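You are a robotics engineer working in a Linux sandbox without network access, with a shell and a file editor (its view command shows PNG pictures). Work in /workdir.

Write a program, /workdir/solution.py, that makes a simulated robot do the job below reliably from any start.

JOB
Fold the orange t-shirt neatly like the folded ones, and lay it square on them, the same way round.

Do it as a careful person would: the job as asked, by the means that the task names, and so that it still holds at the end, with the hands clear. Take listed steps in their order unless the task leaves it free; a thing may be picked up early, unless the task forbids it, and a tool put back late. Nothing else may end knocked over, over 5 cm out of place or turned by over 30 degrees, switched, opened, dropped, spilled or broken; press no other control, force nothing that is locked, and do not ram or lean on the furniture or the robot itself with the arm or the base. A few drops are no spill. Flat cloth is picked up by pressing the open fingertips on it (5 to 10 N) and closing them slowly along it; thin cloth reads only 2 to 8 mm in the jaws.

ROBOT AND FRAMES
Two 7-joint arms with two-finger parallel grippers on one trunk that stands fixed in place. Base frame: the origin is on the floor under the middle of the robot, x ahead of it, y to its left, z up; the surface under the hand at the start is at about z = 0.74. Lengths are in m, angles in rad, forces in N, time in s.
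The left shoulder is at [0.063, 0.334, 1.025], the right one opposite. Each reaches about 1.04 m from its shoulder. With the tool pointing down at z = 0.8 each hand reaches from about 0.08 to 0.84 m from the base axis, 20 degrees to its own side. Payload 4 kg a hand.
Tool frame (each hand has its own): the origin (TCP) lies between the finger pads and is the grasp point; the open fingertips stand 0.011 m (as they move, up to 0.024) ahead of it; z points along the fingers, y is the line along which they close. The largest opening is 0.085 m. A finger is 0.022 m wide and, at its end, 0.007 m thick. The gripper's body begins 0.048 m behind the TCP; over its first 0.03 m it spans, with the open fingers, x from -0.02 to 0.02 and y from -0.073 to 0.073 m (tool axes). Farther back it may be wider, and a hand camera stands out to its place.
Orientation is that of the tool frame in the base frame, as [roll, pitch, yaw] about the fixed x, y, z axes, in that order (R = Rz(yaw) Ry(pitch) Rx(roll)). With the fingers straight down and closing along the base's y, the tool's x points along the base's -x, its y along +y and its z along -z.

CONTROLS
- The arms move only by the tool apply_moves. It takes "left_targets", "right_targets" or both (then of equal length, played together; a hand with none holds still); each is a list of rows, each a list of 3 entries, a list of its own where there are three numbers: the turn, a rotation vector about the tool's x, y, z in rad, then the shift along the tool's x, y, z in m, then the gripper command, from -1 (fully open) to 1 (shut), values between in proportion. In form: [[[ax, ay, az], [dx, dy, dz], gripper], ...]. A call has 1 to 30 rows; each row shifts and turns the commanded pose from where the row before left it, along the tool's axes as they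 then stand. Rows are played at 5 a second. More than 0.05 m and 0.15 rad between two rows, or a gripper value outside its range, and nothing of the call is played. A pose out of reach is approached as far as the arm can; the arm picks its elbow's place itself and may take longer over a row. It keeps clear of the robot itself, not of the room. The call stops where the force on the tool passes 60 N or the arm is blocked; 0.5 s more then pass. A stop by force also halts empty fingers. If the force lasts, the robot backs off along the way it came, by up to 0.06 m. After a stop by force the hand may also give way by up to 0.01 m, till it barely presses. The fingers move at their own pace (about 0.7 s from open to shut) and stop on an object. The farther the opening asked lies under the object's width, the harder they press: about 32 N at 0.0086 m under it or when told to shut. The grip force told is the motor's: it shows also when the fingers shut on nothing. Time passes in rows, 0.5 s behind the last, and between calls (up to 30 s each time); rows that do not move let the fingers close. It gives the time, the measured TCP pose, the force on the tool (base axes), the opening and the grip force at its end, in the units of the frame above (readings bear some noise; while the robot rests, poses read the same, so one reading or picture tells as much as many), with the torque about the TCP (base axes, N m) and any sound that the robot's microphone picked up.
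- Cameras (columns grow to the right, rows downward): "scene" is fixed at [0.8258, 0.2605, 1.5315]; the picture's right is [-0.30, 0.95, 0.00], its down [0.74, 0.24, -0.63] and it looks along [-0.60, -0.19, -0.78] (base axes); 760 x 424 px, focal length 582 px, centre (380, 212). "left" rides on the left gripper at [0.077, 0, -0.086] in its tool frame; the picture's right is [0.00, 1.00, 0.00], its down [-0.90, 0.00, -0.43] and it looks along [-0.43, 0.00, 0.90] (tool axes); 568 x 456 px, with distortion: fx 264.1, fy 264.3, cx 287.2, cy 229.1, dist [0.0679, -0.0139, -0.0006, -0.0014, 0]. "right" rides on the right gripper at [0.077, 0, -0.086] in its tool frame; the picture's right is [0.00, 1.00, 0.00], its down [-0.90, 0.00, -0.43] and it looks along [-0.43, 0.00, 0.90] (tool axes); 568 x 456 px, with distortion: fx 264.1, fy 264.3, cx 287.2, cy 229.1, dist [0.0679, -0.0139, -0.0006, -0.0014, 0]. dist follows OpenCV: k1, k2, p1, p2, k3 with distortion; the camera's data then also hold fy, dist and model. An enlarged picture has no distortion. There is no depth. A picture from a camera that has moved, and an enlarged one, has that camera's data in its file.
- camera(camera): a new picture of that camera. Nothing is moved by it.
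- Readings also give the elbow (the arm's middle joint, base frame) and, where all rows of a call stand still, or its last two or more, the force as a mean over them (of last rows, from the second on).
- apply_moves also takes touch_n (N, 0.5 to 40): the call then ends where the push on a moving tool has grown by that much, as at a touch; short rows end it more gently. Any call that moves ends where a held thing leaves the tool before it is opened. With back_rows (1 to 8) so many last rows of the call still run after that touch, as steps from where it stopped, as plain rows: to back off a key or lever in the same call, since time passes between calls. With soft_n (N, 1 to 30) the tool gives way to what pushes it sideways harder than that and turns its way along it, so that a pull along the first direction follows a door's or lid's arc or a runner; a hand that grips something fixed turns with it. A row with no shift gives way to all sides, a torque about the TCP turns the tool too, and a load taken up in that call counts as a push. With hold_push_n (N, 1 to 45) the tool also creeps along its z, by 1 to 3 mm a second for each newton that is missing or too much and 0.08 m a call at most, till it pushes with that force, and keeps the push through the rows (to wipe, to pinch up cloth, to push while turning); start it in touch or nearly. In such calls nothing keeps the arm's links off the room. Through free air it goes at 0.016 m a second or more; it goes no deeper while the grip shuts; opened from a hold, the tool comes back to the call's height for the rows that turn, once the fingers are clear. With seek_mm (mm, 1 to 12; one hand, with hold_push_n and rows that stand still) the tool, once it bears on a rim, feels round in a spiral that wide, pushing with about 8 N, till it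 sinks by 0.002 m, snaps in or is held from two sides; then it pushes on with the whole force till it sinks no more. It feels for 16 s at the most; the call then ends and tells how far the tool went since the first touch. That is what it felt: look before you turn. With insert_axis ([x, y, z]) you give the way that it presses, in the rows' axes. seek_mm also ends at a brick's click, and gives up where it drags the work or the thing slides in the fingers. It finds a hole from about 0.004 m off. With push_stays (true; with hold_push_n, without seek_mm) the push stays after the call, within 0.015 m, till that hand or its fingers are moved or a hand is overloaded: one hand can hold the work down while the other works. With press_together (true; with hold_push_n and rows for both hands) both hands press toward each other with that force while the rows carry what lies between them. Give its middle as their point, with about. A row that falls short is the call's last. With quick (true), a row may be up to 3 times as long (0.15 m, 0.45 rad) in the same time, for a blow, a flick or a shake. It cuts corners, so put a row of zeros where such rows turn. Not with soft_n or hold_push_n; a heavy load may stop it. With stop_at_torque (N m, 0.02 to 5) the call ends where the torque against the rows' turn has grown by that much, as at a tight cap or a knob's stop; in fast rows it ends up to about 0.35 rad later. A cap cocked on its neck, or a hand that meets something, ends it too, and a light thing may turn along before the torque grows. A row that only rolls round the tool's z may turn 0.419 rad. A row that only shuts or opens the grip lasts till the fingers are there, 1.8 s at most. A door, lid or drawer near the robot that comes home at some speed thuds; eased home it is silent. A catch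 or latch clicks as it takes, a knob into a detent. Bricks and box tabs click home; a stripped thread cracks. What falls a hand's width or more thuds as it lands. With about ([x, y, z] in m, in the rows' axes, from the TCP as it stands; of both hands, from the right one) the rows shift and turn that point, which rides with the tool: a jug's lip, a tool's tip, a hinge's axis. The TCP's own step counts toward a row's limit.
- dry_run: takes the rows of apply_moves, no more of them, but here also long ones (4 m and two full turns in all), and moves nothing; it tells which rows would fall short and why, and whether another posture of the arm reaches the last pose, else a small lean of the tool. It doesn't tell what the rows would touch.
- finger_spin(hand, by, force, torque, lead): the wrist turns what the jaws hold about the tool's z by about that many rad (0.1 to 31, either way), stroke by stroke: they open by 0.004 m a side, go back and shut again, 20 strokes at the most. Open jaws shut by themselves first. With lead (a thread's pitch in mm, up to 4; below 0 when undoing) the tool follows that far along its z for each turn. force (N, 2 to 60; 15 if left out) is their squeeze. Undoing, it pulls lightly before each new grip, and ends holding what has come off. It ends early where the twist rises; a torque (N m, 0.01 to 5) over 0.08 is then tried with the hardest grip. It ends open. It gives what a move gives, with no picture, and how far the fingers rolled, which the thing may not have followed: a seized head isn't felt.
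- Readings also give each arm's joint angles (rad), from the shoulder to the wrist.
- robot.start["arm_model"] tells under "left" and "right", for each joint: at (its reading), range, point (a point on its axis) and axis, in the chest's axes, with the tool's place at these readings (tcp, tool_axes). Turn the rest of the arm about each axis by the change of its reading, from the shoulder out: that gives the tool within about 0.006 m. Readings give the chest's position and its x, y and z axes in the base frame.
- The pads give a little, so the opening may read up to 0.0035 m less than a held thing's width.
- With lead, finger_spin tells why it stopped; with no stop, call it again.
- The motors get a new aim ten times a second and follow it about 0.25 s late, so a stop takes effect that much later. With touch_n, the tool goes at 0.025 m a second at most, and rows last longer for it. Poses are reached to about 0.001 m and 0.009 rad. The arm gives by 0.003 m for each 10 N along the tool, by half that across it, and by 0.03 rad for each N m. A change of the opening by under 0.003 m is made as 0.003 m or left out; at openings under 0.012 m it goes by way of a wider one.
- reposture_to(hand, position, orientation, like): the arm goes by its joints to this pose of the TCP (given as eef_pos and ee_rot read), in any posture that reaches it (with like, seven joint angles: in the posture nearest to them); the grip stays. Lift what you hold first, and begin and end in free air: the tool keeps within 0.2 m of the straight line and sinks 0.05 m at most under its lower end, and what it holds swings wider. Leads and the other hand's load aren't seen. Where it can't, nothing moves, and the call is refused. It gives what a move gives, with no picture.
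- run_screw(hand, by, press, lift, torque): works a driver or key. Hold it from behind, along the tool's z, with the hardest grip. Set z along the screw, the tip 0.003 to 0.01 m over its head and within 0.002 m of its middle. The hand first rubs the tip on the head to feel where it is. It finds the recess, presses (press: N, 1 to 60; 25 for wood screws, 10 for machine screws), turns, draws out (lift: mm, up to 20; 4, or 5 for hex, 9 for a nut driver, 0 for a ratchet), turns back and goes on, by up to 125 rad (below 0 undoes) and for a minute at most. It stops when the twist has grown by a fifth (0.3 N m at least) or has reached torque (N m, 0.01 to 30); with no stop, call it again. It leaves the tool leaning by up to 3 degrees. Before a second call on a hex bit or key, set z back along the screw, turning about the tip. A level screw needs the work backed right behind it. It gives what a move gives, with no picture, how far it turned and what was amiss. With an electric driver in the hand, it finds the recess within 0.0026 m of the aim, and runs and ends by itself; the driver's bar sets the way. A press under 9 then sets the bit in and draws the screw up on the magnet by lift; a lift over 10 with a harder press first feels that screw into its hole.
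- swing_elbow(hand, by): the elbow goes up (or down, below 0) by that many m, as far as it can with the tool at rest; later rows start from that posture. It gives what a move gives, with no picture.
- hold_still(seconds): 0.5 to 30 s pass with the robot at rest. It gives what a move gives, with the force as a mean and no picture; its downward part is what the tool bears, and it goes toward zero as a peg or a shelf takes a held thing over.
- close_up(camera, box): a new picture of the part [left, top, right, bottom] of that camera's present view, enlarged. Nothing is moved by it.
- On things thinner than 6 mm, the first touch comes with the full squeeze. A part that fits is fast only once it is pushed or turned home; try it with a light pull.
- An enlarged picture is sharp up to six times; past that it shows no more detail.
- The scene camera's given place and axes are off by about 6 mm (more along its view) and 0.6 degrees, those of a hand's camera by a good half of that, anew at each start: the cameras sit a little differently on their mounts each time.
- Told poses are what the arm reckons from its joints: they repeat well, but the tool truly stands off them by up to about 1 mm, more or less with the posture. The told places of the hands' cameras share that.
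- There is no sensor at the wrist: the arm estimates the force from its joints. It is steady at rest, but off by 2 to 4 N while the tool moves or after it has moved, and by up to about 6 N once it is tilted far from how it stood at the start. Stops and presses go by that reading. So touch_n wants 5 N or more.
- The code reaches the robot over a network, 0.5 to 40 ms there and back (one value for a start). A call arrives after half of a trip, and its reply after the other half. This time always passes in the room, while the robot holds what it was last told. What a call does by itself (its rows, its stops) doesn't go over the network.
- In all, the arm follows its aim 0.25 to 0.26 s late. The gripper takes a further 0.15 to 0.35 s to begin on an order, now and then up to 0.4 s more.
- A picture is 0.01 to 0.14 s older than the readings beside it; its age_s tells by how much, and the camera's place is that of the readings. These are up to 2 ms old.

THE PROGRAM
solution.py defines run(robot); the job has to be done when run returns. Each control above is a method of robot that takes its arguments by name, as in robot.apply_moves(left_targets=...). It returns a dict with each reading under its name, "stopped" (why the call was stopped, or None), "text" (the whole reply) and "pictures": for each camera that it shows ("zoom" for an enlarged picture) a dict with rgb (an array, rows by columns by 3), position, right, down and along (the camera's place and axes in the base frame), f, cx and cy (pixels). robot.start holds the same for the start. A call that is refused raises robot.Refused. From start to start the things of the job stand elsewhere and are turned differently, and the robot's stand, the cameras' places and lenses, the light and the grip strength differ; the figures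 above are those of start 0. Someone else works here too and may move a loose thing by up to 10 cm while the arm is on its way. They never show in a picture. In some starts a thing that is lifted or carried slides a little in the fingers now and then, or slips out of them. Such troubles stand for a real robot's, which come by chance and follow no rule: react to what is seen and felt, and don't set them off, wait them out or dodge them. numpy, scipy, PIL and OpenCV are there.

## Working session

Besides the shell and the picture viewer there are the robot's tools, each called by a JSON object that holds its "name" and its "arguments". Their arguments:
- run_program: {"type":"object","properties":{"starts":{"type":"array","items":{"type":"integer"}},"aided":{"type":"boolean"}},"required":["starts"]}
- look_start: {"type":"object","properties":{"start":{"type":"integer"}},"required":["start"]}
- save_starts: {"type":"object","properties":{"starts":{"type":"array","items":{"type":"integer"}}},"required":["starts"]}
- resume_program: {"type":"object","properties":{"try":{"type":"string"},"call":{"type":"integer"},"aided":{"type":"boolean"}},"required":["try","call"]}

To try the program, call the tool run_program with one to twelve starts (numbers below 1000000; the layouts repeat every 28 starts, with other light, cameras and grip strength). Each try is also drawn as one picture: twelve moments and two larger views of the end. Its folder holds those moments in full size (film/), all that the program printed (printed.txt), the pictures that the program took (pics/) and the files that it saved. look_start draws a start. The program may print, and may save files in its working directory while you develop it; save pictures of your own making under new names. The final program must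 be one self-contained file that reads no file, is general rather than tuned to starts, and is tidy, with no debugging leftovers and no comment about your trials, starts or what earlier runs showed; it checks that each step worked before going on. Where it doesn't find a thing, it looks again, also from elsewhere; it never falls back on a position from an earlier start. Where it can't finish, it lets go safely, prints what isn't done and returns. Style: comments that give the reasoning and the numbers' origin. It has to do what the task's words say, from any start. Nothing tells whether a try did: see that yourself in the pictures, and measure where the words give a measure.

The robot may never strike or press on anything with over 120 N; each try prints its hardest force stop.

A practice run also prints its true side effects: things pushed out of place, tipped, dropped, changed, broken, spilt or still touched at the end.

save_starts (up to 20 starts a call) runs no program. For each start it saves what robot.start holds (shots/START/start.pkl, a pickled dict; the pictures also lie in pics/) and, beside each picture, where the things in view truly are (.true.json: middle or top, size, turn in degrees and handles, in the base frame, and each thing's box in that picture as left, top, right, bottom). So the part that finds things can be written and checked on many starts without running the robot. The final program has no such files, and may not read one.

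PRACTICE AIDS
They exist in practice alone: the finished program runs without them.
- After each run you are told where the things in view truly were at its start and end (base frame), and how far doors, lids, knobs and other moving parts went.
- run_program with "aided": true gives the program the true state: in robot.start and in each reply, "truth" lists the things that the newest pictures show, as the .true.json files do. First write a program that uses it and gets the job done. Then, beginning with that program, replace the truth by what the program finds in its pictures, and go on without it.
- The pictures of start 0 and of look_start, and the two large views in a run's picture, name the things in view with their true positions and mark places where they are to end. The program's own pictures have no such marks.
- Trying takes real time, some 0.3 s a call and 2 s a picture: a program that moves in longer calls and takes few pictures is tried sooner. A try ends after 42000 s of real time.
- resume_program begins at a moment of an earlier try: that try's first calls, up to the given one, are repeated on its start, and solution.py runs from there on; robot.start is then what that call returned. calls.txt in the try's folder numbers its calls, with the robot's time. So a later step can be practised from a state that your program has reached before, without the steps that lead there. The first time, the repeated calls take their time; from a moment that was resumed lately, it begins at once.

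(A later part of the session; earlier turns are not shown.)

```bash
cd /workdir/dev; ls -la . src; cat src/a_head.py; cat src/b_arms.py
```

```text
.:
total 152
drwxr-xr-x 3 agent agent  4096 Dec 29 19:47 .
drwxr-xr-x 8 agent agent  4096 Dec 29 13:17 ..
-rw-r--r-- 1 agent agent 17554 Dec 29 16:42 base.py
-rwxr-xr-x 1 agent agent   128 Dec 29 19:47 build.sh
-rw-r--r-- 1 agent agent   966 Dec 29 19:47 devrun.py
-rw-r--r-- 1 agent agent  3364 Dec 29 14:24 e1.py
-rw-r--r-- 1 agent agent  1303 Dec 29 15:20 e2.py
-rw-r--r-- 1 agent agent  2393 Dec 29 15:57 e3.py
-rw-r--r-- 1 agent agent  2021 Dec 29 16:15 e4.py
-rw-r--r-- 1 agent agent  2370 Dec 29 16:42 e5.py
-rw-r--r-- 1 agent agent  2043 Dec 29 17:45 e6.py
-rw-r--r-- 1 agent agent 45075 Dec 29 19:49 final.py
-rw-r--r-- 1 agent agent  2543 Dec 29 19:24 hooks.py
-rwxr-xr-x 1 agent agent   272 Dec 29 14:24 lg.sh
-rw-r--r-- 1 agent agent  1081 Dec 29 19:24 look_only.py
-rw-r--r-- 1 agent agent  3727 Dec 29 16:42 mock.py
-rw-r--r-- 1 agent agent  5538 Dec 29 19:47 mock2.py
-rwxr-xr-x 1 agent agent   980 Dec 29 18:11 show.sh
drwxr-xr-x 2 agent agent  4096 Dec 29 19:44 src
-rw-r--r-- 1 agent agent  1313 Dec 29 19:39 t1.py
-rw-r--r-- 1 agent agent   438 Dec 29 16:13 top.py
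-rw-r--r-- 1 agent agent  1873 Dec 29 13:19 vw.py

src:
total 60
drwxr-xr-x 2 agent agent  4096 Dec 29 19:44 .
drwxr-xr-x 3 agent agent  4096 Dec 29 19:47 ..
-rw-r--r-- 1 agent agent  2632 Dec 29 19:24 a_head.py
-rw-r--r-- 1 agent agent 10094 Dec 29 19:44 b_arms.py
-rw-r--r-- 1 agent agent 11469 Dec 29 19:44 c_see.py
-rw-r--r-- 1 agent agent 20880 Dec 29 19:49 d_job.py
"""Fold the orange t-shirt like those on the pile and lay it on them.

The cloth is too soft to be flipped over by an edge, and a pinch takes only its top sheets,
so every step lets gravity do the shaping:
 1. Hang the heap by its two outermost tips, the sleeves, and lay it out to bare the hem.
 2. Hang it by the hem corners and lay it flat, print up, collar away from the robot.
 3. On each side lift the fold line, so that the flap hangs, and lay the shirt back over it.
 4. Lift the strip where it is to fold across, and lay both halves together on the pile.
All places come from the hand cameras, whose pictures are projected onto the table's plane.
Lengths are in m; angles in degrees, except in the rows sent to the robot.
"""
import cv2
import numpy as np
from scipy import ndimage
from scipy.spatial.transform import Rotation

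HANDS = ("left", "right")
SIDE = {"left": 1, "right": -1}
UP = np.array([0.0, 0.0, 1.0])

# From the robot's description.
TABLE = 0.74
FULL_OPENING = 0.085
TIP_AHEAD, TIP_HALF_WIDTH = 0.024, 0.011            # the shut fingertips, from the TCP
CAMERA_PLACE = np.array([0.077, 0.0, -0.086])       # tool frame
CAMERA_TILT = 25.5                                  # its view is turned so far from the fingers
SHOULDER = {"left": np.array([0.063, 0.334, 1.025]), "right": np.array([0.063, -0.334, 1.025])}
UPPER_ARM, FOREARM, WRIST_TO_TCP = 0.421, 0.314, 0.311      # distances in its arm model
# Corners of the gripper's body and of a 9 cm wide camera housing, in the tool frame.
HAND_CORNERS = np.array([[x, side * y, z] for side in (-1, 1) for x, y, z in
                         ((0.02, 0.073, -0.048), (-0.02, 0.073, -0.048), (0.095, 0.045, -0.07))])


class Trouble(Exception):
    """A step did not work; the text says what was seen or felt."""


def unit(vector):
    return np.asarray(vector, float) / np.linalg.norm(vector)


def direction(azimuth):
    return np.array([np.cos(np.radians(azimuth)), np.sin(np.radians(azimuth))])


def azimuth_of(vector):
    return float(np.degrees(np.arctan2(vector[1], vector[0])))


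class Frame:
    """Axes on the table: `ahead` points the way of the collar, `left` across it."""

    def __init__(self, origin, heading):
        self.origin, self.heading = np.asarray(origin, float), float(heading)
        self.ahead, self.left = direction(heading), direction(heading + 90)

    def point(self, ahead, left):
        return self.origin + np.multiply.outer(ahead, self.ahead) + np.multiply.outer(left, self.left)

    def local(self, points):
        offset = np.asarray(points) - self.origin
        return offset @ self.ahead, offset @ self.left


# ---------------------------------------------------------------- poses that the arms can reach

def tilt(lean, toward):
    """The turn that swings downward fingers by `lean` toward an azimuth."""
    return Rotation.from_rotvec([*direction(toward - 90) * lean, 0], degrees=True).as_matrix()


def tool(yaw, lean=0.0):
    """Fingers down, camera on the side of azimuth `yaw`; they close across that azimuth.
    A lean toward the camera's side keeps both fingertips level."""
    down = Rotation.from_euler("xyz", [180, 0, yaw], degrees=True).as_matrix()
    return tilt(lean, yaw) @ down


def bearing(hand, point):
    return azimuth_of(np.asarray(point)[:2] - SHOULDER[hand][:2])


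def tip_pose(xy, z, turn):
    """The TCP pose that puts the lowest corner of the fingertips at (xy, z)."""
    tip = TIP_AHEAD * turn[:, 2] - TIP_HALF_WIDTH * np.clip(turn[2, 0] / 0.25, -1, 1) * turn[:, 0]
    lowest = TIP_AHEAD * turn[2, 2] - TIP_HALF_WIDTH * abs(turn[2, 0])
    return np.array([xy[0] - tip[0], xy[1] - tip[1], z - lowest]), turn


def arm_joints(hand, position, turn):
    """Shoulder, elbow and wrist at a TCP pose, with the elbow up."""
    shoulder, wrist = SHOULDER[hand], position - WRIST_TO_TCP * turn[:, 2]
    span, along = np.linalg.norm(wrist - shoulder), unit(wrist - shoulder)
    cosine = min(1.0, (UPPER_ARM ** 2 + span ** 2 - FOREARM ** 2) / (2 * UPPER_ARM * span))
    raised = np.sqrt(1 - cosine ** 2) * unit(UP - along[2] * along + 1e-9)
    return shoulder, shoulder + UPPER_ARM * (cosine * along + raised), wrist


def arm_points(hand, position, turn):
    """Points along an arm, from the shoulder to the gripper's body."""
    chain = np.array([*arm_joints(hand, position, turn), position - 0.1 * turn[:, 2]])
    return np.linspace(chain[:-1], chain[1:], 8).reshape(-1, 3)


def strain(hand, position, turn, other=None):
    """How far a pose lies outside the arm's easy range; 0 inside it. The wrist can be 0.245 to
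    0.735 from the shoulder and bend by 2.04 rad; near those limits rows fall short.
    Links are 0.09 thick, so their axes keep 0.15 from `other`, the other arm's points."""
    shoulder, elbow, wrist = arm_joints(hand, position, turn)
    span = np.linalg.norm(wrist - shoulder)
    bend = np.arccos(np.clip(unit(wrist - elbow) @ turn[:, 2], -1, 1))
    excess = max(0.0, span - 0.705, 0.28 - span, 0.2 * (bend - 1.85))
    if other is not None:
        excess = max(excess, 0.15 - np.linalg.norm(arm_points(hand, position, turn)[:, None] - other, axis=2).min())
    return excess


def carry_pose(hand, xy, z, turn, floor=TABLE, other=None):
    """Fingertips at (xy, z), leaning from `turn` no more than the reach asks for, and raised
    where the leaning body or camera would come within 10 mm of the floor."""
    toward = np.clip(bearing(hand, xy), -70, 70)
    best = None
    for lean in sorted(range(-30, 91, 2), key=abs):
        position, leaning = tip_pose(xy, z, tilt(lean, toward) @ turn)
        position[2] = max(position[2], floor + 0.01 - (HAND_CORNERS @ leaning[2]).min())
        excess = strain(hand, position, leaning, other)
        if best is None or excess < best[0]:
            best = excess, position, leaning
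        if excess == 0:
            break
    return best[1:]


class Grasp:
    """How a hand pinches at a place: with the yaw asked for, or as near it as the reach allows."""

    def __init__(self, hand, xy, yaw, z=TABLE, other=None):
        self.xy, self.z = np.asarray(xy, float), z
        # Leaning back by more than 18 degrees brings the camera down to the table. Half a turn
        # closes the same way, so it costs little; the last joint allows 150 degrees each way.
        options = sorted((((change + 90) % 180 - 90) ** 2 + 0.1 * change ** 2 + 0.5 * lean ** 2, change, lean)
                         for change in range(-180, 180, 6) for lean in range(-18, 61, 3)
                         if abs(yaw + change - bearing(hand, xy)) < 150)
        self.excess = np.inf
        for _, change, lean in options:
            turn = tool(yaw + change, lean)
            excess = strain(hand, *tip_pose(xy, z + 0.03, turn), other)
            if excess < self.excess:
                self.excess, self.yaw, self.turn = excess, yaw + change, turn
            if excess == 0:
                break

    def pose(self, height, shift=0.0):
        """`height` over the place, and `shift` along the fingers' width."""
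        return tip_pose(self.xy + shift * direction(self.yaw), self.z + height, self.turn)


def view_pose(hand, target):
    """A pose whose camera looks at `target` from 0.56 over the table, as steeply as the reach allows.
    The middle of the picture's clear part lies 16.5 degrees above the camera's axis."""
    above, easy = np.array([*target, TABLE + 0.56]), SHOULDER[hand] + [0.35, 0, 0.2]
    for share in np.linspace(0, 1, 21):
        eye = above + share * (easy - above)
        turn = tool(0, CAMERA_TILT - 16.5 + np.degrees(np.arctan2(target[0] - eye[0], eye[2] - TABLE)))
        if strain(hand, eye - turn @ CAMERA_PLACE, turn) == 0:
            break
    return eye - turn @ CAMERA_PLACE, turn


# ---------------------------------------------------------------- moving

class Arms:
    """Plays paths given in the base frame. A stop on a path maps each moving hand to
    (position, turn) or (position, turn, opening)."""

    ROW_SHIFT, ROW_TURN = 0.045, 0.135      # a tenth under what a row may do

    def __init__(self, robot):
        self.robot, self.reading = robot, robot.start
        self.aim = {hand: (*self.measured(hand), FULL_OPENING) for hand in HANDS}

    def measured(self, hand):
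        return (np.array(self.reading[hand + "_eef_pos"], float),
                Rotation.from_euler("xyz", self.reading[hand + "_ee_rot"]).as_matrix())

    def miss(self, stop):
        """The largest distance of a hand from a stop, a radian counting as 0.15 m."""
        gaps = []
        for hand, pose in stop.items():
            position, turn = self.measured(hand)
            gaps += [np.linalg.norm(pose[0] - position), 0.15 * Rotation.from_matrix(turn.T @ pose[1]).magnitude()]
        return max(gaps)

    def holds(self, hand):
        """Shut on nothing the jaws read 0; one sheet of this cloth reads about 2 mm."""
        return self.aim[hand][2] == 0 and self.reading[hand + "_gripper_width"] > 0.0008

    def track(self, stops, step):
        """The stops with as many poses between them as the rows' limits need."""
        last = {hand: self.aim[hand] for hand in stops[0]}
        poses = []
        for stop in stops:
            goal = {hand: (*stop[hand], last[hand][2])[:3] for hand in last}
            turns = {hand: Rotation.from_matrix(last[hand][1].T @ goal[hand][1]).as_rotvec() for hand in last}
            count = int(max(max(np.linalg.norm(goal[hand][0] - last[hand][0]) / step,
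                                np.linalg.norm(turns[hand]) / self.ROW_TURN) for hand in last)) + 1
            for share in np.arange(1, count + 1) / count:
                poses.append({hand: ((1 - share) * position + share * goal[hand][0],
                                     turn @ Rotation.from_rotvec(share * turns[hand]).as_matrix(),
                                     (1 - share) * opening + share * goal[hand][2])
                              for hand, (position, turn, opening) in last.items()})
            last = goal
        return poses

    def go(self, *stops, step=ROW_SHIFT):
        poses, shortfalls = self.track(stops, step), 0
        while poses:
            part, poses = poses[:30], poses[30:]
            targets = {}
            for hand in part[0]:
                rows = targets[hand + "_targets"] = []
                for pose in part:
                    (position, turn, _), (goal, goal_turn, opening) = self.aim[hand], pose[hand]
                    rows.append([Rotation.from_matrix(turn.T @ goal_turn).as_rotvec().tolist(),
                                 (turn.T @ (goal - position)).tolist(),
                                 float(np.clip(1 - 2 * opening / FULL_OPENING, -1, 1))])
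                    self.aim[hand] = pose[hand]
            self.reading = self.robot.apply_moves(**targets, quick=step > self.ROW_SHIFT)
            if self.reading["stopped"] or self.miss(part[-1]) > 0.012:
                # The call ended early: find the row, and take the path up again behind it.
                row = int(np.argmin([self.miss(pose) for pose in part]))
                for hand in part[0]:
                    self.aim[hand] = (*self.measured(hand), part[row][hand][2])
                shortfalls += 1
                if self.reading["stopped"] or shortfalls > 5:
                    raise Trouble(self.reading["stopped"] or "the arms cannot follow the path")
                rest = (part + poses)[row + 2:]
                poses = self.track(rest, step) if rest else []

    def travel(self, hand, position, turn, opening=FULL_OPENING):
        """Take an empty hand through free air. Rows let the elbow and wrist wind up over time,
        so an arm that has left its plain posture, or has far to turn, goes by its joints."""
        joints = np.abs(self.reading[hand + "_joint angles"])
        swing = Rotation.from_matrix(self.aim[hand][1].T @ turn).magnitude()
        if joints[2] > 0.7 or joints[4] > 1.2 or swing > 2.2:
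            toward = bearing(hand, position)
            first, last = -SIDE[hand] * np.radians([toward, (azimuth_of(turn[:, 0]) - toward + 180) % 360 - 180])
            try:
                self.reading = self.robot.reposture_to(
                    hand=hand, position=position.tolist(),
                    orientation=Rotation.from_matrix(turn).as_euler("xyz").tolist(),
                    like=[first, 0.4, 0.0, 1.4, 0.0, 1.3, last])
                self.aim[hand] = (*self.measured(hand), self.aim[hand][2])
            except self.robot.Refused:
                pass                    # the rows below take it there
        self.go({hand: (position, turn, opening)})

    def picture(self, hand):
        return self.robot.camera(camera=hand)["pictures"][hand]
```

```bash
cd /workdir/dev; cat src/c_see.py
```

```text
# ---------------------------------------------------------------- the table from above

CELL = 0.002                                        # about one pixel from 0.55 m
GRID = np.stack(np.meshgrid(np.arange(0.10, 1.30, CELL), np.arange(-0.80, 1.00, CELL), indexing="ij"), -1)
CLOTH = TABLE + 0.003                               # the height of flat cloth's outline


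def project(picture, xy, z):
    """The pixels at which a hand camera shows the points (xy, z), and how finely it shows them:
    0 outside the picture and in its lower part, where the fingers are."""
    offset = np.concatenate([xy, np.full_like(xy[..., :1], z)], -1) - np.asarray(picture["position"])
    depth = np.maximum(offset @ np.asarray(picture["along"]), 1e-3)
    x, y = (np.clip(offset @ np.asarray(picture[axis]) / depth, -1.3, 1.3) for axis in ("right", "down"))
    k1, k2, p1, p2, k3 = picture.get("dist") or np.zeros(5)
    r2 = x * x + y * y
    radial = 1 + r2 * (k1 + r2 * (k2 + r2 * k3))
    # OpenCV counts from the middle of the first pixel, the camera's data from its corner.
    u = picture["f"] * (x * radial + 2 * p1 * x * y + p2 * (r2 + 2 * x * x)) + picture["cx"] - 0.5
    v = picture.get("fy", picture["f"]) * (y * radial + p1 * (r2 + 2 * y * y) + 2 * p2 * x * y) + picture["cy"] - 0.5
    rows, columns = picture["rgb"].shape[:2]
    clear = (y < 0.12) & (u > 2) & (u < columns - 3) & (v > 2) & (v < rows - 3)
    return u.astype(np.float32), v.astype(np.float32), clear / (offset * offset).sum(-1)


def shades(picture):
    """Per pixel: orangeness, which is 0 half-way between table and cloth, and log brightness.
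    log(red / green) hardly changes with light and shadow: about 0.1 on the wood, 0.65 on the cloth.
    On the cloth log(green / blue) is about as large; yellow and brown things have four times that."""
    rgb = cv2.GaussianBlur(picture["rgb"].astype(np.float32), (0, 0), 0.8) + 4
    redness = np.log(rgb[..., 0] / rgb[..., 1])
    redness[np.log(rgb[..., 1] / rgb[..., 2]) > np.maximum(2.2 * redness, 0.6)] = 0.1
    lit = redness[rgb[..., 0] > 60]
    wood, cloth = np.median(np.append(lit[lit < 0.38], 0.1)), np.median(np.append(lit[lit >= 0.38], 0.65))
    return np.dstack([redness - (wood + cloth) / 2, np.log(rgb.mean(-1))]).astype(np.float32)


def polygon_mask(points):
    mask = np.zeros(GRID.shape[:2], np.uint8)
    cells = np.round((np.asarray(points) - GRID[0, 0]) / CELL).astype(np.int32)
    cv2.fillConvexPoly(mask, cv2.convexHull(cells[:, ::-1].copy()), 1)
    return mask > 0


def sample(image, points):
    """A map's values at points on the table."""
    cells = (np.asarray(points) - GRID[0, 0]) / CELL
    return ndimage.map_coordinates(image.astype(np.float32), np.moveaxis(cells, -1, 0), order=1)


class TopView:
    """Pictures put together on the plane at height z. With a pile given, it and what it hides
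    count as unseen, since it has the shirt's colour."""

    def __init__(self, pictures, z=CLOTH, pile=None):
        finest = np.zeros(GRID.shape[:2])
        values = np.zeros((*finest.shape, 2), np.float32)
        for picture in pictures:
            u, v, fineness = project(picture, GRID, z)
            if pile:
                fineness[polygon_mask(pile.silhouette(np.asarray(picture["position"]), z))] = 0
            finer = fineness > finest
            values[finer] = cv2.remap(shades(picture), u, v, cv2.INTER_LINEAR)[finer]
            finest[finer] = fineness[finer]
        self.seen, self.brightness = finest > 0, values[..., 1]
        # Closing bridges the dark creases, opening drops specks of noise.
        orange = (self.seen & (values[..., 0] > 0)).astype(np.uint8)
        orange = cv2.morphologyEx(orange, cv2.MORPH_CLOSE, np.ones((3, 3), np.uint8))
        self.orange = ndimage.binary_fill_holes(cv2.morphologyEx(orange, cv2.MORPH_OPEN, np.ones((3, 3), np.uint8)))

    def patches(self):
        """The masks of the orange things of 0.02 m2 or more (a fifth of a folded shirt), largest first."""
        labels, count = ndimage.label(self.orange)
        areas = np.bincount(labels.ravel(), minlength=count + 1) * CELL ** 2
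        return [labels == label for label in np.argsort(-areas) if label and areas[label] > 0.02]

    def cut_off(self, mask):
        """How much of a patch's outline, in m, borders on what was not seen."""
        return CELL * np.count_nonzero(ndimage.binary_dilation(mask) & ~self.seen)

    def edge(self, mask, points, way):
        """How far from each point a patch ends along `way`; nan where that end was not seen."""
        steps = np.arange(-0.9, 0.9, CELL / 2)
        inside = sample(mask, points[:, None] + steps[:, None] * way) > 0.5
        ends = steps[len(steps) - 1 - np.argmax(inside[:, ::-1], 1)] + CELL / 4
        visible = sample(self.seen, points + (ends[:, None] + 0.005) * way) > 0.99
        return np.where(inside.any(1) & visible, ends, np.nan)


def contour_of(mask):
    """A patch's outline as cells (column, row)."""
    return max(cv2.findContours(mask.astype(np.uint8), cv2.RETR_EXTERNAL, cv2.CHAIN_APPROX_NONE)[0], key=len)


def places(cells):
    return np.asarray(cells, float).reshape(-1, 2)[:, ::-1] * CELL + GRID[0, 0]


def box_of(mask):
    """The smallest rectangle round a patch: its frame (along the longer side, facing away from
    the robot), its length and width, and the share of it that the patch fills."""
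    corners = places(cv2.boxPoints(cv2.minAreaRect(contour_of(mask))))
    short, long = sorted((corners[1] - corners[0], corners[2] - corners[1]), key=np.linalg.norm)
    length, width = np.linalg.norm(long), np.linalg.norm(short)
    frame = Frame(corners.mean(0), (azimuth_of(long) + 90) % 180 - 90)
    return frame, length, width, mask.sum() * CELL ** 2 / (length * width)


def find_collar(mask, heading):
    """The middle of the line between the collar's two tips, or None. The neckline makes a bay
    in the outline, about 0.14 wide and 0.02 deep, that opens toward `heading`."""
    outline = contour_of(mask)
    hull = np.sort(cv2.convexHull(outline, returnPoints=False).ravel())
    outline, centre = places(outline), GRID[mask].mean(0)
    best, collar = 0.0005, None         # m2; a third of the bay's area
    for first, last in zip(hull, np.append(hull[1:], hull[0] + len(outline))):
        shore = outline[np.arange(first, last + 1) % len(outline)]
        width = np.linalg.norm(shore[-1] - shore[0])
        if not 0.08 < width < 0.20:
            continue
        along = (shore[-1] - shore[0]) / width
        outward = np.array([along[1], -along[0]])
        outward *= np.sign(outward @ (shore[0] - centre))
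        offset, depth = (shore - shore[0]) @ along, (shore[0] - shore) @ outward
        areas = depth * np.gradient(offset)
        if outward @ direction(heading) > 0.9 and areas.sum() > best:
            best, collar = areas.sum(), shore[0] + along * (areas @ offset) / areas.sum()
    return collar


def find_table(pictures, things):
    """The x of the table's near and far edge: the first clear steps in brightness or colour
    before and behind the things on it. Grain and shadows stay under 0.15, the edges are over 0.5."""
    (near, right), (far, left) = things.min(0), things.max(0)
    band, x = GRID[:, (GRID[0, :, 1] > right - 0.05) & (GRID[0, :, 1] < left + 0.15)], GRID[:, 0, 0]
    changes = []
    for picture in pictures:
        u, v, fineness = project(picture, band, TABLE)
        values = cv2.remap(shades(picture), u, v, cv2.INTER_LINEAR)
        bare = ndimage.binary_erosion((fineness > 0) & (values[..., 0] < 0), iterations=4)
        changes.append(np.ma.array(np.roll(values, -3, 0) - np.roll(values, 3, 0), mask=np.dstack([~bare] * 2)))
    changes = np.ma.concatenate(changes, 1)
    seen = changes[..., 0].count(1) >= 40
    step = seen * np.linalg.norm(np.ma.median(changes, 1).filled(0) * [4, 1], axis=1)
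    edges = x[(step > 0.28) & (step == ndimage.maximum_filter1d(step, 9))]
    before, behind = edges[(edges < near + 0.005) & (edges > near - 0.15)], edges[edges > far + 0.1]
    return (before[-1] if len(before) else near), (behind[0] if len(behind) else x[seen][-1])


class Pile(Frame):
    """The folded shirts: a frame at their middle, their size and the height of their top."""

    def __init__(self, origin, heading, length, width, top):
        super().__init__(origin, heading)
        self.length, self.width, self.top = length, width, top

    def corners(self, margin=0.0):
        return self.point(np.array([1, 1, -1, -1]) * (self.length / 2 + margin),
                          np.array([1, -1, -1, 1]) * (self.width / 2 + margin))

    def silhouette(self, eye, z):
        """Points round what the pile covers of the plane at height z, seen from `eye`."""
        corners = self.corners(0.015)
        return np.vstack([corners, eye[:2] + (corners - eye[:2]) * (eye[2] - z) / (eye[2] - self.top)])


def height_of(pictures, frame):
    """The height at which two pictures of one camera agree best on the print and the collar."""
    patch = frame.point(*np.meshgrid(np.arange(-0.12, 0.16, CELL), np.arange(-0.10, 0.10, CELL), indexing="ij"))
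    images = [shades(picture)[..., 1].copy() for picture in pictures]
    heights, scores = np.arange(TABLE + 0.005, TABLE + 0.12, 0.001), []
    for z in heights:
        views = [cv2.remap(image, *project(picture, patch, z)[:2], cv2.INTER_LINEAR) for picture, image in zip(pictures, images)]
        # The hand's shadow moves with it, so only fine detail counts.
        details = [(view - cv2.GaussianBlur(view, (0, 0), 4)).ravel() for view in views]
        scores.append(np.corrcoef(details)[0, 1])
    return float(heights[np.argmax(scores)])


def measure_pile(pictures, rough):
    """The pile in two pictures from above it, or None where they don't show all of it."""
    top = height_of(pictures, rough)
    view = TopView(pictures, top)
    masks = [mask for mask in view.patches() if sample(mask, rough.origin[None])[0] > 0.5]
    if not masks or view.cut_off(masks[0]) > 0.02:
        return None
    frame, _, _, filled = box_of(masks[0])
    if filled < 0.85:
        return None
    for heading in (frame.heading, frame.heading + 180):
        collar = find_collar(masks[0], heading)
        if collar is not None:
            frame = Frame(frame.origin, heading)
            along, across = frame.point(np.linspace(-0.12, 0.10, 23), 0), frame.point(0, np.linspace(-0.1, 0.1, 21))
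            left, right = (np.nanmedian(view.edge(masks[0], along, way)) for way in (frame.left, -frame.left))
            front, back = frame.local(collar)[0], np.nanmedian(view.edge(masks[0], across, -frame.ahead))
            return Pile(frame.point((front - back) / 2, (left - right) / 2), heading, front + back, left + right, top)
    return None


def outermost(mask, way, inset):
    """The place farthest along `way` that is at least `inset` inside a patch."""
    inner = GRID[ndimage.distance_transform_edt(mask) * CELL >= inset]
    return inner[np.argmax(inner @ way)]


def straight_line(positions, values):
    """(slope, offset) of a line through the values that were seen, deaf to a few strays; or None."""
    positions, values = positions[np.isfinite(values)], values[np.isfinite(values)]
    if len(values) < 6:
        return None
    first, second = np.triu_indices(len(values), 1)
    slope = np.median((values[second] - values[first]) / (positions[second] - positions[first]))
    return slope, np.median(values - slope * positions)
```

```bash
cd /workdir/dev; cat src/d_job.py
```

```text
# ---------------------------------------------------------------- the job

# The shirt as it lies flat, measured in pictures from above.
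SHIRT_LENGTH, SHIRT_WIDTH = 0.68, 0.47


class Job:
    def __init__(self, robot):
        self.arms = Arms(robot)
        self.pile = self.view = self.shirt = None       # the last look and the shirt's mask in it
        self.near = self.far = None                     # x of the table's edges
        self.shirt_y = None                             # where to look for the shirt
        self.grasps = {}

    # ---- looking

    def scan(self, hand, y):
        """Three overlapping pictures that cover the table's depth."""
        pictures = []
        for x in (0.62, 0.40, 0.90):
            self.arms.travel(hand, *view_pose(hand, (x, y)))
            pictures.append(self.arms.picture(hand))
        return pictures

    def park(self, hand, y):
        self.arms.travel(hand, *view_pose(hand, (0.58, SIDE[hand] * max(0.33, SIDE[hand] * y + 0.45))))

    def survey(self):
        """Find the table, the pile and the shirt. Of two orange things the squarer is the pile."""
        for left, right in ((0.3, -0.25), (0.5, -0.1), (0.15, -0.45)):
            self.park("right", left)
            pictures = self.scan("left", left) + self.scan("right", right)
            view = TopView(pictures)
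            patches = sorted(view.patches()[:2], key=lambda mask: box_of(mask)[3])
            if len(patches) == 2 and all(view.cut_off(mask) < 0.02 for mask in patches):
                self.near, self.far = find_table(pictures, GRID[patches[0] | patches[1]])
                self.shirt_y = GRID[patches[0]][:, 1].mean()
                if self.look_at_pile(box_of(patches[1])[0]):
                    return
        raise Trouble("the shirt and the pile were not both found")

    def pile_pictures(self, centre):
        """Two pictures 0.16 apart, the second nearer the shoulder, so that it is in reach too."""
        self.park("left", centre[1])
        outward = np.sign(centre[1] - SHOULDER["right"][1])
        position, turn = view_pose("right", centre + [0, 0.08 * outward])
        pictures = []
        for shift in (0.0, -0.16 * outward):
            self.arms.travel("right", position + [0, shift, 0], turn)
            pictures.append(self.arms.picture("right"))
        return pictures

    def look_at_pile(self, rough):
        """Measure the pile; where it isn't wholly in view, centre on what is and look again."""
        for _ in range(3):
            pictures = self.pile_pictures(rough.origin)
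            pile = measure_pile(pictures, rough)
            if pile:
                self.pile = pile
                return True
            boxes = [box_of(mask)[0] for mask in TopView(pictures).patches()]
            near = [box for box in boxes if np.linalg.norm(box.origin - rough.origin) < 0.15]
            if not near:
                break
            rough = near[0]
        return False

    def look(self):
        """Look at the shirt from above; from elsewhere if it lies to one side or doesn't show."""
        for shift in (0.0, 0.0, 0.3, -0.3):
            y = self.shirt_y + shift
            self.park("right", y)
            view = TopView(self.scan("left", y), pile=self.pile)
            if view.patches():
                self.view, self.shirt = view, view.patches()[0]
                self.shirt_y = GRID[self.shirt][:, 1].mean()
                if abs(self.shirt_y - y) < 0.15:
                    return
        raise Trouble("the shirt is not to be seen")

    def side_edge(self, frame, side, start, end):
        """The shirt's left (1) or right (-1) edge between two distances behind a frame's origin,
        as (slope, offset) in that frame, or None where the pile or the table's edge hides it."""
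        ahead = -np.arange(start, end, 0.01)
        ahead = ahead[frame.point(ahead, 0)[:, 0] > self.near + 0.03]
        return straight_line(ahead, side * self.view.edge(self.shirt, frame.point(ahead, 0), side * frame.left))

    def collar(self):
        """The collar's middle. Where a tip is turned over, the neckline makes no bay; the
        shoulders still slope away from it, so the middle of the farthest 0.025 serves."""
        collar = find_collar(self.shirt, 0)
        cloth = GRID[self.shirt]
        end = cloth[:, 0].max()
        if collar is None or collar[0] < end - 0.03:
            collar = np.array([end, cloth[cloth[:, 0] > end - 0.025, 1].mean()])
        return collar

    def flat_frame(self):
        """The frame at the collar of the shirt if it lies flat, collar away from the robot; or None."""
        collar = self.collar()
        frame = Frame(collar, 0)
        # Between 0.32 and 0.52 behind the collar the outline is the body's, clear of the sleeves.
        edges = {side: self.side_edge(frame, side, 0.32, 0.52) for side in (1, -1)}
        edges = {side: np.polyval(line, -0.42) for side, line in edges.items() if line}
        if not edges or len(edges) == 2 and edges[1] - edges[-1] < 0.85 * SHIRT_WIDTH:
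            return None
        middle = np.mean([edge - side * SHIRT_WIDTH / 2 for side, edge in edges.items()])
        frame = Frame(collar, azimuth_of([0.42, -middle]))
        # Shoulders that lie flat end 0.03 behind the collar's tips at the fold lines.
        shoulders = self.view.edge(self.shirt, frame.point(0, np.array([-0.5, 0.5]) * self.pile.width), frame.ahead)
        return frame if abs(frame.heading) < 20 and not np.any(shoulders < -0.07) else None

    def strip_frame(self, sides):
        """The frame at the collar, along the edges folded so far, and how far each of them lies
        from it; None where such an edge isn't straight or the flap still shows beside it."""
        collar = self.collar()
        lines = [self.side_edge(Frame(collar, 0), side, 0.08, 0.42) for side in sides]
        if not all(lines):
            return None
        frame = Frame(collar, azimuth_of([1, np.mean(lines, 0)[0]]))
        points, offsets = frame.point(-np.arange(0.06, 0.42, 0.01), 0), {}
        for side in sides:
            edge = self.view.edge(self.shirt, points, side * frame.left)
            offsets[side] = np.nanmedian(edge)
            if np.nanmax(edge) > offsets[side] + 0.025 or abs(offsets[side] - self.pile.width / 2) > 0.03:
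                return None
        return frame, offsets

    def lies_as_seen(self):
        """Whether the outline round both pinches, now seen from close by, is where it was.
        The view from so low differs in up to a fifth of the cells where cloth is heaped."""
        for hand, grasp in self.grasps.items():
            view = TopView([self.arms.picture(hand)], pile=self.pile)
            window = view.seen & self.view.seen & (np.linalg.norm(GRID - grasp.xy, axis=-1) < 0.11)
            window &= GRID[..., 0] > self.near
            if np.count_nonzero(window & (view.orange != self.shirt)) > 0.2 * np.count_nonzero(window):
                return False
        return True

    # ---- pinching, carrying, letting go

    def take(self, plan, opening):
        """Pinch the shirt with both hands where `plan` says. If it was moved while they were on
        their way, look and plan anew."""
        self.grasps, confirmed = plan(), False
        for looks_left in (2, 1, 0):
            if max(grasp.excess for grasp in self.grasps.values()) > 0.02:
                raise Trouble("the shirt lies out of reach")
            for hand, grasp in self.grasps.items():
                above = carry_pose(hand, grasp.xy, TABLE + 0.2, grasp.turn, other=self.other_arm(hand))
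                self.arms.travel(hand, *above, opening)
                self.arms.go({hand: grasp.pose(0.1)})
            if confirmed or not looks_left or self.lies_as_seen():
                break
            self.rise(0.1)
            self.look()
            earlier, self.grasps = self.grasps, plan()
            confirmed = all(np.linalg.norm(earlier[hand].xy - self.grasps[hand].xy) < 0.015 for hand in HANDS)
        self.pinch(opening)

    def other_arm(self, hand):
        other = HANDS[hand == "left"]
        return arm_points(other, *self.arms.aim[other][:2])

    def pinch(self, opening):
        """Press the fingertips on the cloth, close them along it and lift by 0.03.
        A path that ends 2 mm under the table's top presses with 4 to 10 N, as the arm gives.
        Rows that only close would each wait for the fingers, so they also sway by half a mm."""
        hands = HANDS
        for depth in (0.002, 0.003, 0.004):
            def at(height, width, shift=0.0):
                return {hand: (*self.grasps[hand].pose(height, shift), width) for hand in hands}
            if depth > 0.002:
                opening += 0.006
                self.arms.go(at(0.03, opening), at(0.05, opening), at(0.05, opening))
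            closing = [at(-depth, opening * max(0, 1 - row / 3), 0.0005 * (-1) ** row) for row in range(1, 8)]
            self.arms.go(at(0.05, opening), at(0.01 - depth, opening), at(-depth, opening), *closing, at(0.015, 0), at(0.03, 0))
            hands = [hand for hand in HANDS if not self.arms.holds(hand)]
            if not hands:
                return
        raise Trouble(f"the {hands[0]} hand cannot pinch the cloth")

    def carry(self, *stops, step=Arms.ROW_SHIFT):
        self.arms.go(*stops, step=step)
        for hand in HANDS:
            if not self.arms.holds(hand):
                raise Trouble(f"the cloth slipped from the {hand} hand")

    def abreast(self, frame, half, z, turns, floor=TABLE):
        """The stop with the hands `half` to either side of a frame's origin. `turns` holds their
        orientations for a frame that faces along x."""
        spin = Rotation.from_euler("z", frame.heading, degrees=True).as_matrix()
        return {hand: carry_pose(hand, frame.point(0, SIDE[hand] * half), z, spin @ turns[hand], floor) for hand in HANDS}

    def farthest(self, frame, ahead, half, z, turns):
        """The largest distance along a frame, up to `ahead`, at which both hands reach abreast."""
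        for ahead in ahead - np.arange(0, 0.5, 0.01):
            stop = self.abreast(Frame(frame.point(ahead, 0), frame.heading), half, z, turns)
            if all(strain(hand, *stop[hand]) == 0 for hand in HANDS):
                break
        return ahead

    def let_go(self, outward):
        """Open a little and leave sideways over the cloth's edge, so that the finger that is
        inside the fold doesn't lift it."""
        start = {hand: self.arms.aim[hand] for hand in HANDS}
        self.arms.go(*({hand: (position + [*(out * outward), up], turn, 0.035) for hand, (position, turn, _) in start.items()}
                       for out, up in ((0, 0.001), (0.001, 0.002), (0.002, 0.003), (0.015, 0.005), (0.025, 0.015), (0.025, 0.06))))
        self.rise(0.08)

    def rise(self, height):
        """Lift both hands; a right hand that has reached in under the left arm also withdraws."""
        stop = {}
        for hand in HANDS:
            position, turn, _ = self.arms.aim[hand]
            x, y, z = position + TIP_AHEAD * turn[:, 2]
            stop[hand] = carry_pose(hand, (x, min(y, 0.1) if hand == "right" else y), z + height, turn)
        self.arms.go(stop)

    # ---- the steps

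    def lane(self, clearance):
        """The line along x that lies `clearance` left of the pile, and no nearer the middle than
        suits the left hand, which takes the far end."""
        return max(0.09, self.pile.corners()[:, 1].max() + clearance)

    def spread(self):
        """Hang the shirt by its outermost tips and lay it down away from the robot, hem first."""
        def plan():
            # 0.024 inside the outline, both fingers stand on cloth.
            return {hand: Grasp(hand, outermost(self.shirt, direction(90 * SIDE[hand]), 0.024), 90 * SIDE[hand]) for hand in HANDS}
        self.take(plan, 0.04)
        turns = {hand: tool(self.grasps[hand].yaw) for hand in HANDS}
        line = Frame((0, self.lane(0.31)), 0)
        start = self.near + 0.10

        def at(x, height, half=0.26):
            # The sleeve ends are 0.57 apart, less what the pinches gather.
            x = self.farthest(line, min(x, self.far - 0.12), half, TABLE + height, turns)
            return self.abreast(Frame(line.point(x, 0), 0), half, TABLE + height, turns)
        # From the sleeves the hem hangs 0.54 lower. Leading by more than the hands sink drags it flat.
        self.carry(at(start + 0.15, 0.29, 0.24), at(start + 0.03, 0.58), at(start, 0.55), at(start + 0.05, 0.48),
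                   at(start + 0.30, 0.36), at(start + 0.50, 0.10), at(start + 0.52, 0.05))
        self.let_go(line.ahead)
        self.shirt_y = line.origin[1]

    def lay_flat(self):
        """Hang the shirt by its hem corners, swing the collar out and draw the hem back over the table."""
        def plan():
            corners = {hand: outermost(self.shirt, direction(135 * SIDE[hand]), 0.0) for hand in HANDS}
            hem = Frame((0, 0), np.clip(azimuth_of(corners["left"] - corners["right"]) - 90, -30, 30))
            # The fingers close along the hem: 0.016 keeps their width on cloth, 0.012 more their opening.
            return {hand: Grasp(hand, outermost(self.shirt, direction(hem.heading + 135 * SIDE[hand]), 0.016)
                                - SIDE[hand] * 0.012 * hem.left, hem.heading) for hand in HANDS}
        self.take(plan, 0.04)
        hem = self.grasps["left"].xy - self.grasps["right"].xy
        half = np.clip(np.linalg.norm(hem), SHIRT_WIDTH - 0.065, SHIRT_WIDTH - 0.045) / 2
        turns = {hand: tool(self.grasps[hand].yaw - np.clip(azimuth_of(hem) - 90, -30, 30)) for hand in HANDS}
        # Clear of the pile if both arms reach there; else the flap that is tucked in first may lie on it.
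        line = Frame((0, min(self.lane(0.28), max(0.16, self.lane(0.175)))), 0)

        def at(x, height):
            return self.abreast(Frame(line.point(x, 0), 0), half, TABLE + height, turns)
        # The collar is to end as far out as the left hand can pinch, or as keeps the hem on the table.
        # A last drag of 0.06 pulls it straight. What the reach lacks, a swing makes up: the collar
        # goes on by about 0.35 s times the speed at which the hands stop.
        hang, drag = SHIRT_LENGTH + 0.025, 0.06
        landing = min(self.near + SHIRT_LENGTH + 0.02, 0.98) + drag
        turning = self.farthest(line, min(landing - 0.05, self.far - 0.11), half, TABLE + hang, turns)
        step = np.clip((landing - turning) / 0.35 * 0.2, Arms.ROW_SHIFT, 0.09)
        landing = min(landing, turning + 0.35 * step / 0.2)
        end = max(landing - drag - SHIRT_LENGTH + 0.02, 0.2)
        self.carry(at(min(GRID[self.shirt][:, 0].min() + 0.1, turning - 0.35), 0.3), at(turning - 0.35, hang), at(turning, hang), at(turning, hang),
                   at(turning - 0.04, hang - 0.17), step=step)
        self.carry(at((turning + end) / 2, 0.33), at(end + 0.08, 0.06), at(end, 0.025))
        self.let_go(-line.ahead)
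        self.shirt_y = line.origin[1]

    def tuck(self, side, fold_line):
        """Turn one side under. `fold_line` gives a frame on that line, level with the collar."""
        line = None

        def plan():
            nonlocal line
            line = fold_line()
            ends = [self.view.edge(self.shirt, line.origin[None], way)[0] for way in (line.ahead, -line.ahead)]
            if np.isnan(ends[0]):
                raise Trouble("the shoulder does not show")
            # The hem may hang over the table's edge.
            back = np.nanmin([ends[1], (line.origin[0] - self.near) / line.ahead[0]])
            far = Grasp("left", line.point(ends[0] - 0.02, 0), line.heading)
            near = Grasp("right", line.point(0.025 - back, 0), line.heading, other=arm_points("left", *far.pose(0.03)))
            return {"left": far, "right": near}
        self.take(plan, 0.04)

        def at(inward, height):
            # 4 mm more at each end keep the fold line taut.
            shift = -side * inward * line.left
            far = carry_pose("left", self.grasps["left"].xy + shift + 0.004 * line.ahead, TABLE + height, self.grasps["left"].turn)
            near = carry_pose("right", self.grasps["right"].xy + shift - 0.004 * line.ahead, TABLE + height, self.grasps["right"].turn,
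                              other=arm_points("left", *far))
            return {"left": far, "right": near}
        # Flap and sleeve are up to 0.16 wide. Lifted by that much they hang free, go inward with
        # the hands, touch down there and stay while the shirt is laid back over them.
        self.carry(*(at(inward, height) for inward, height in (
            (0.05, 0.115), (0.13, 0.165), (0.17, 0.165), (0.17, 0.165), (0.17, 0.165),
            (0.155, 0.11), (0.08, 0.055), (0, 0.025), (0, 0.015))))
        self.let_go(side * line.left)

    def fold_onto_pile(self):
        """Lift the strip at the cross fold, and lay it on the pile from the collar's end on."""
        fold = None

        def plan():
            nonlocal fold
            strip = self.strip_frame((1, -1))
            if not strip:
                raise Trouble("the strip has lost its shape")
            # The bend takes up 8 mm of the length.
            fold = Frame(strip[0].point(-self.pile.length - 0.008, 0), strip[0].heading)
            points = fold.point(np.linspace(-0.025, 0.025, 6), 0)
            grasps = {}
            for hand in HANDS:
                way = SIDE[hand] * fold.left
                edge = np.nanmedian(self.view.edge(self.shirt, points, way))
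                grasps[hand] = Grasp(hand, fold.origin + (edge - 0.016) * way, azimuth_of(way))
            return grasps
        self.take(plan, 0.045)
        pile, (left, right) = self.pile, (self.grasps[hand].xy for hand in HANDS)
        fold, wide = Frame((left + right) / 2, fold.heading), np.linalg.norm(left - right) / 2 + 0.002

        def turns(lean):
            return {hand: tilt(lean, -90 * SIDE[hand]) @ tool(self.grasps[hand].yaw - fold.heading) for hand in HANDS}
        # Held taut, the fold would let the flaps swing open beneath the pinches. With the hands
        # 0.1 apart the strip hangs in pleats that keep them in; the fingers lean to make room.
        close, hang = 0.05, pile.top + pile.length + 0.055
        lift = [self.abreast(Frame(fold.point(ahead, 0), fold.heading), half, z, turns(15))
                for ahead, z, half in ((0.015, TABLE + 0.1, 0.09), (0.05, TABLE + 0.24, 0.055), (0.1, hang, close))]
        # The fold's edge ends 0.025 behind the fingers. Starting 0.38 before that drags the collar
        # by some 0.1, which flattens it.
        end = 0.025 - pile.length / 2
        start = self.farthest(pile, end + 0.38, close, hang, turns(15))
        # Speeding up and slowing down over five rows, the period of its swing, leaves it hanging still.
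        first, last = fold.point(0.1, 0), pile.point(start, 0)
        speeds = np.convolve(np.ones(int(np.linalg.norm(last - first) / 0.043) + 1), np.ones(5))
        across = [self.abreast(Frame(first + share * (last - first), fold.heading + share * (pile.heading - fold.heading)), close, hang, turns(15))
                  for share in np.cumsum(speeds) / speeds.sum()]
        self.carry(*lift, *across)
        self.carry(*(self.abreast(Frame(pile.point(min(start, end + before), 0), pile.heading), half, pile.top + height, turns(lean), pile.top)
                     for before, height, half, lean in ((0.37, 0.36, close, 15), (0.30, 0.28, 0.055, 15), (0.22, 0.2, 0.09, 15),
                                                        (0.06, 0.06, wide, 5), (0, 0.025, wide, 0))))
        self.let_go(-pile.ahead)

    # ---- the order of the steps, with their checks

    def first_fold(self):
        frame = self.flat_frame()
        if not frame:
            raise Trouble("the shirt no longer lies flat")
        # A fold's edge comes to lie about 8 mm outside the pinched line.
        return Frame(frame.point(0, 0.008 - self.pile.width / 2), frame.heading)

    def second_fold(self):
        strip = self.strip_frame((-1,))
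        if not strip:
            raise Trouble("the right side is not folded under")
        frame, offsets = strip
        # Half-way between the right width and a centred collar.
        edge = self.pile.width / 2 + (self.pile.width / 2 - 0.002 - offsets[-1]) / 2
        return Frame(frame.point(0, edge - 0.008), frame.heading)

    def do(self):
        self.survey()
        self.look()
        self.spread()
        self.look()
        self.lay_flat()
        self.look()
        self.tuck(-1, self.first_fold)
        self.look()
        self.tuck(1, self.second_fold)
        self.look()
        self.look_at_pile(self.pile)
        self.fold_onto_pile()
        self.pile_pictures(self.pile.origin)


def run(robot):
    Job(robot).do()
```

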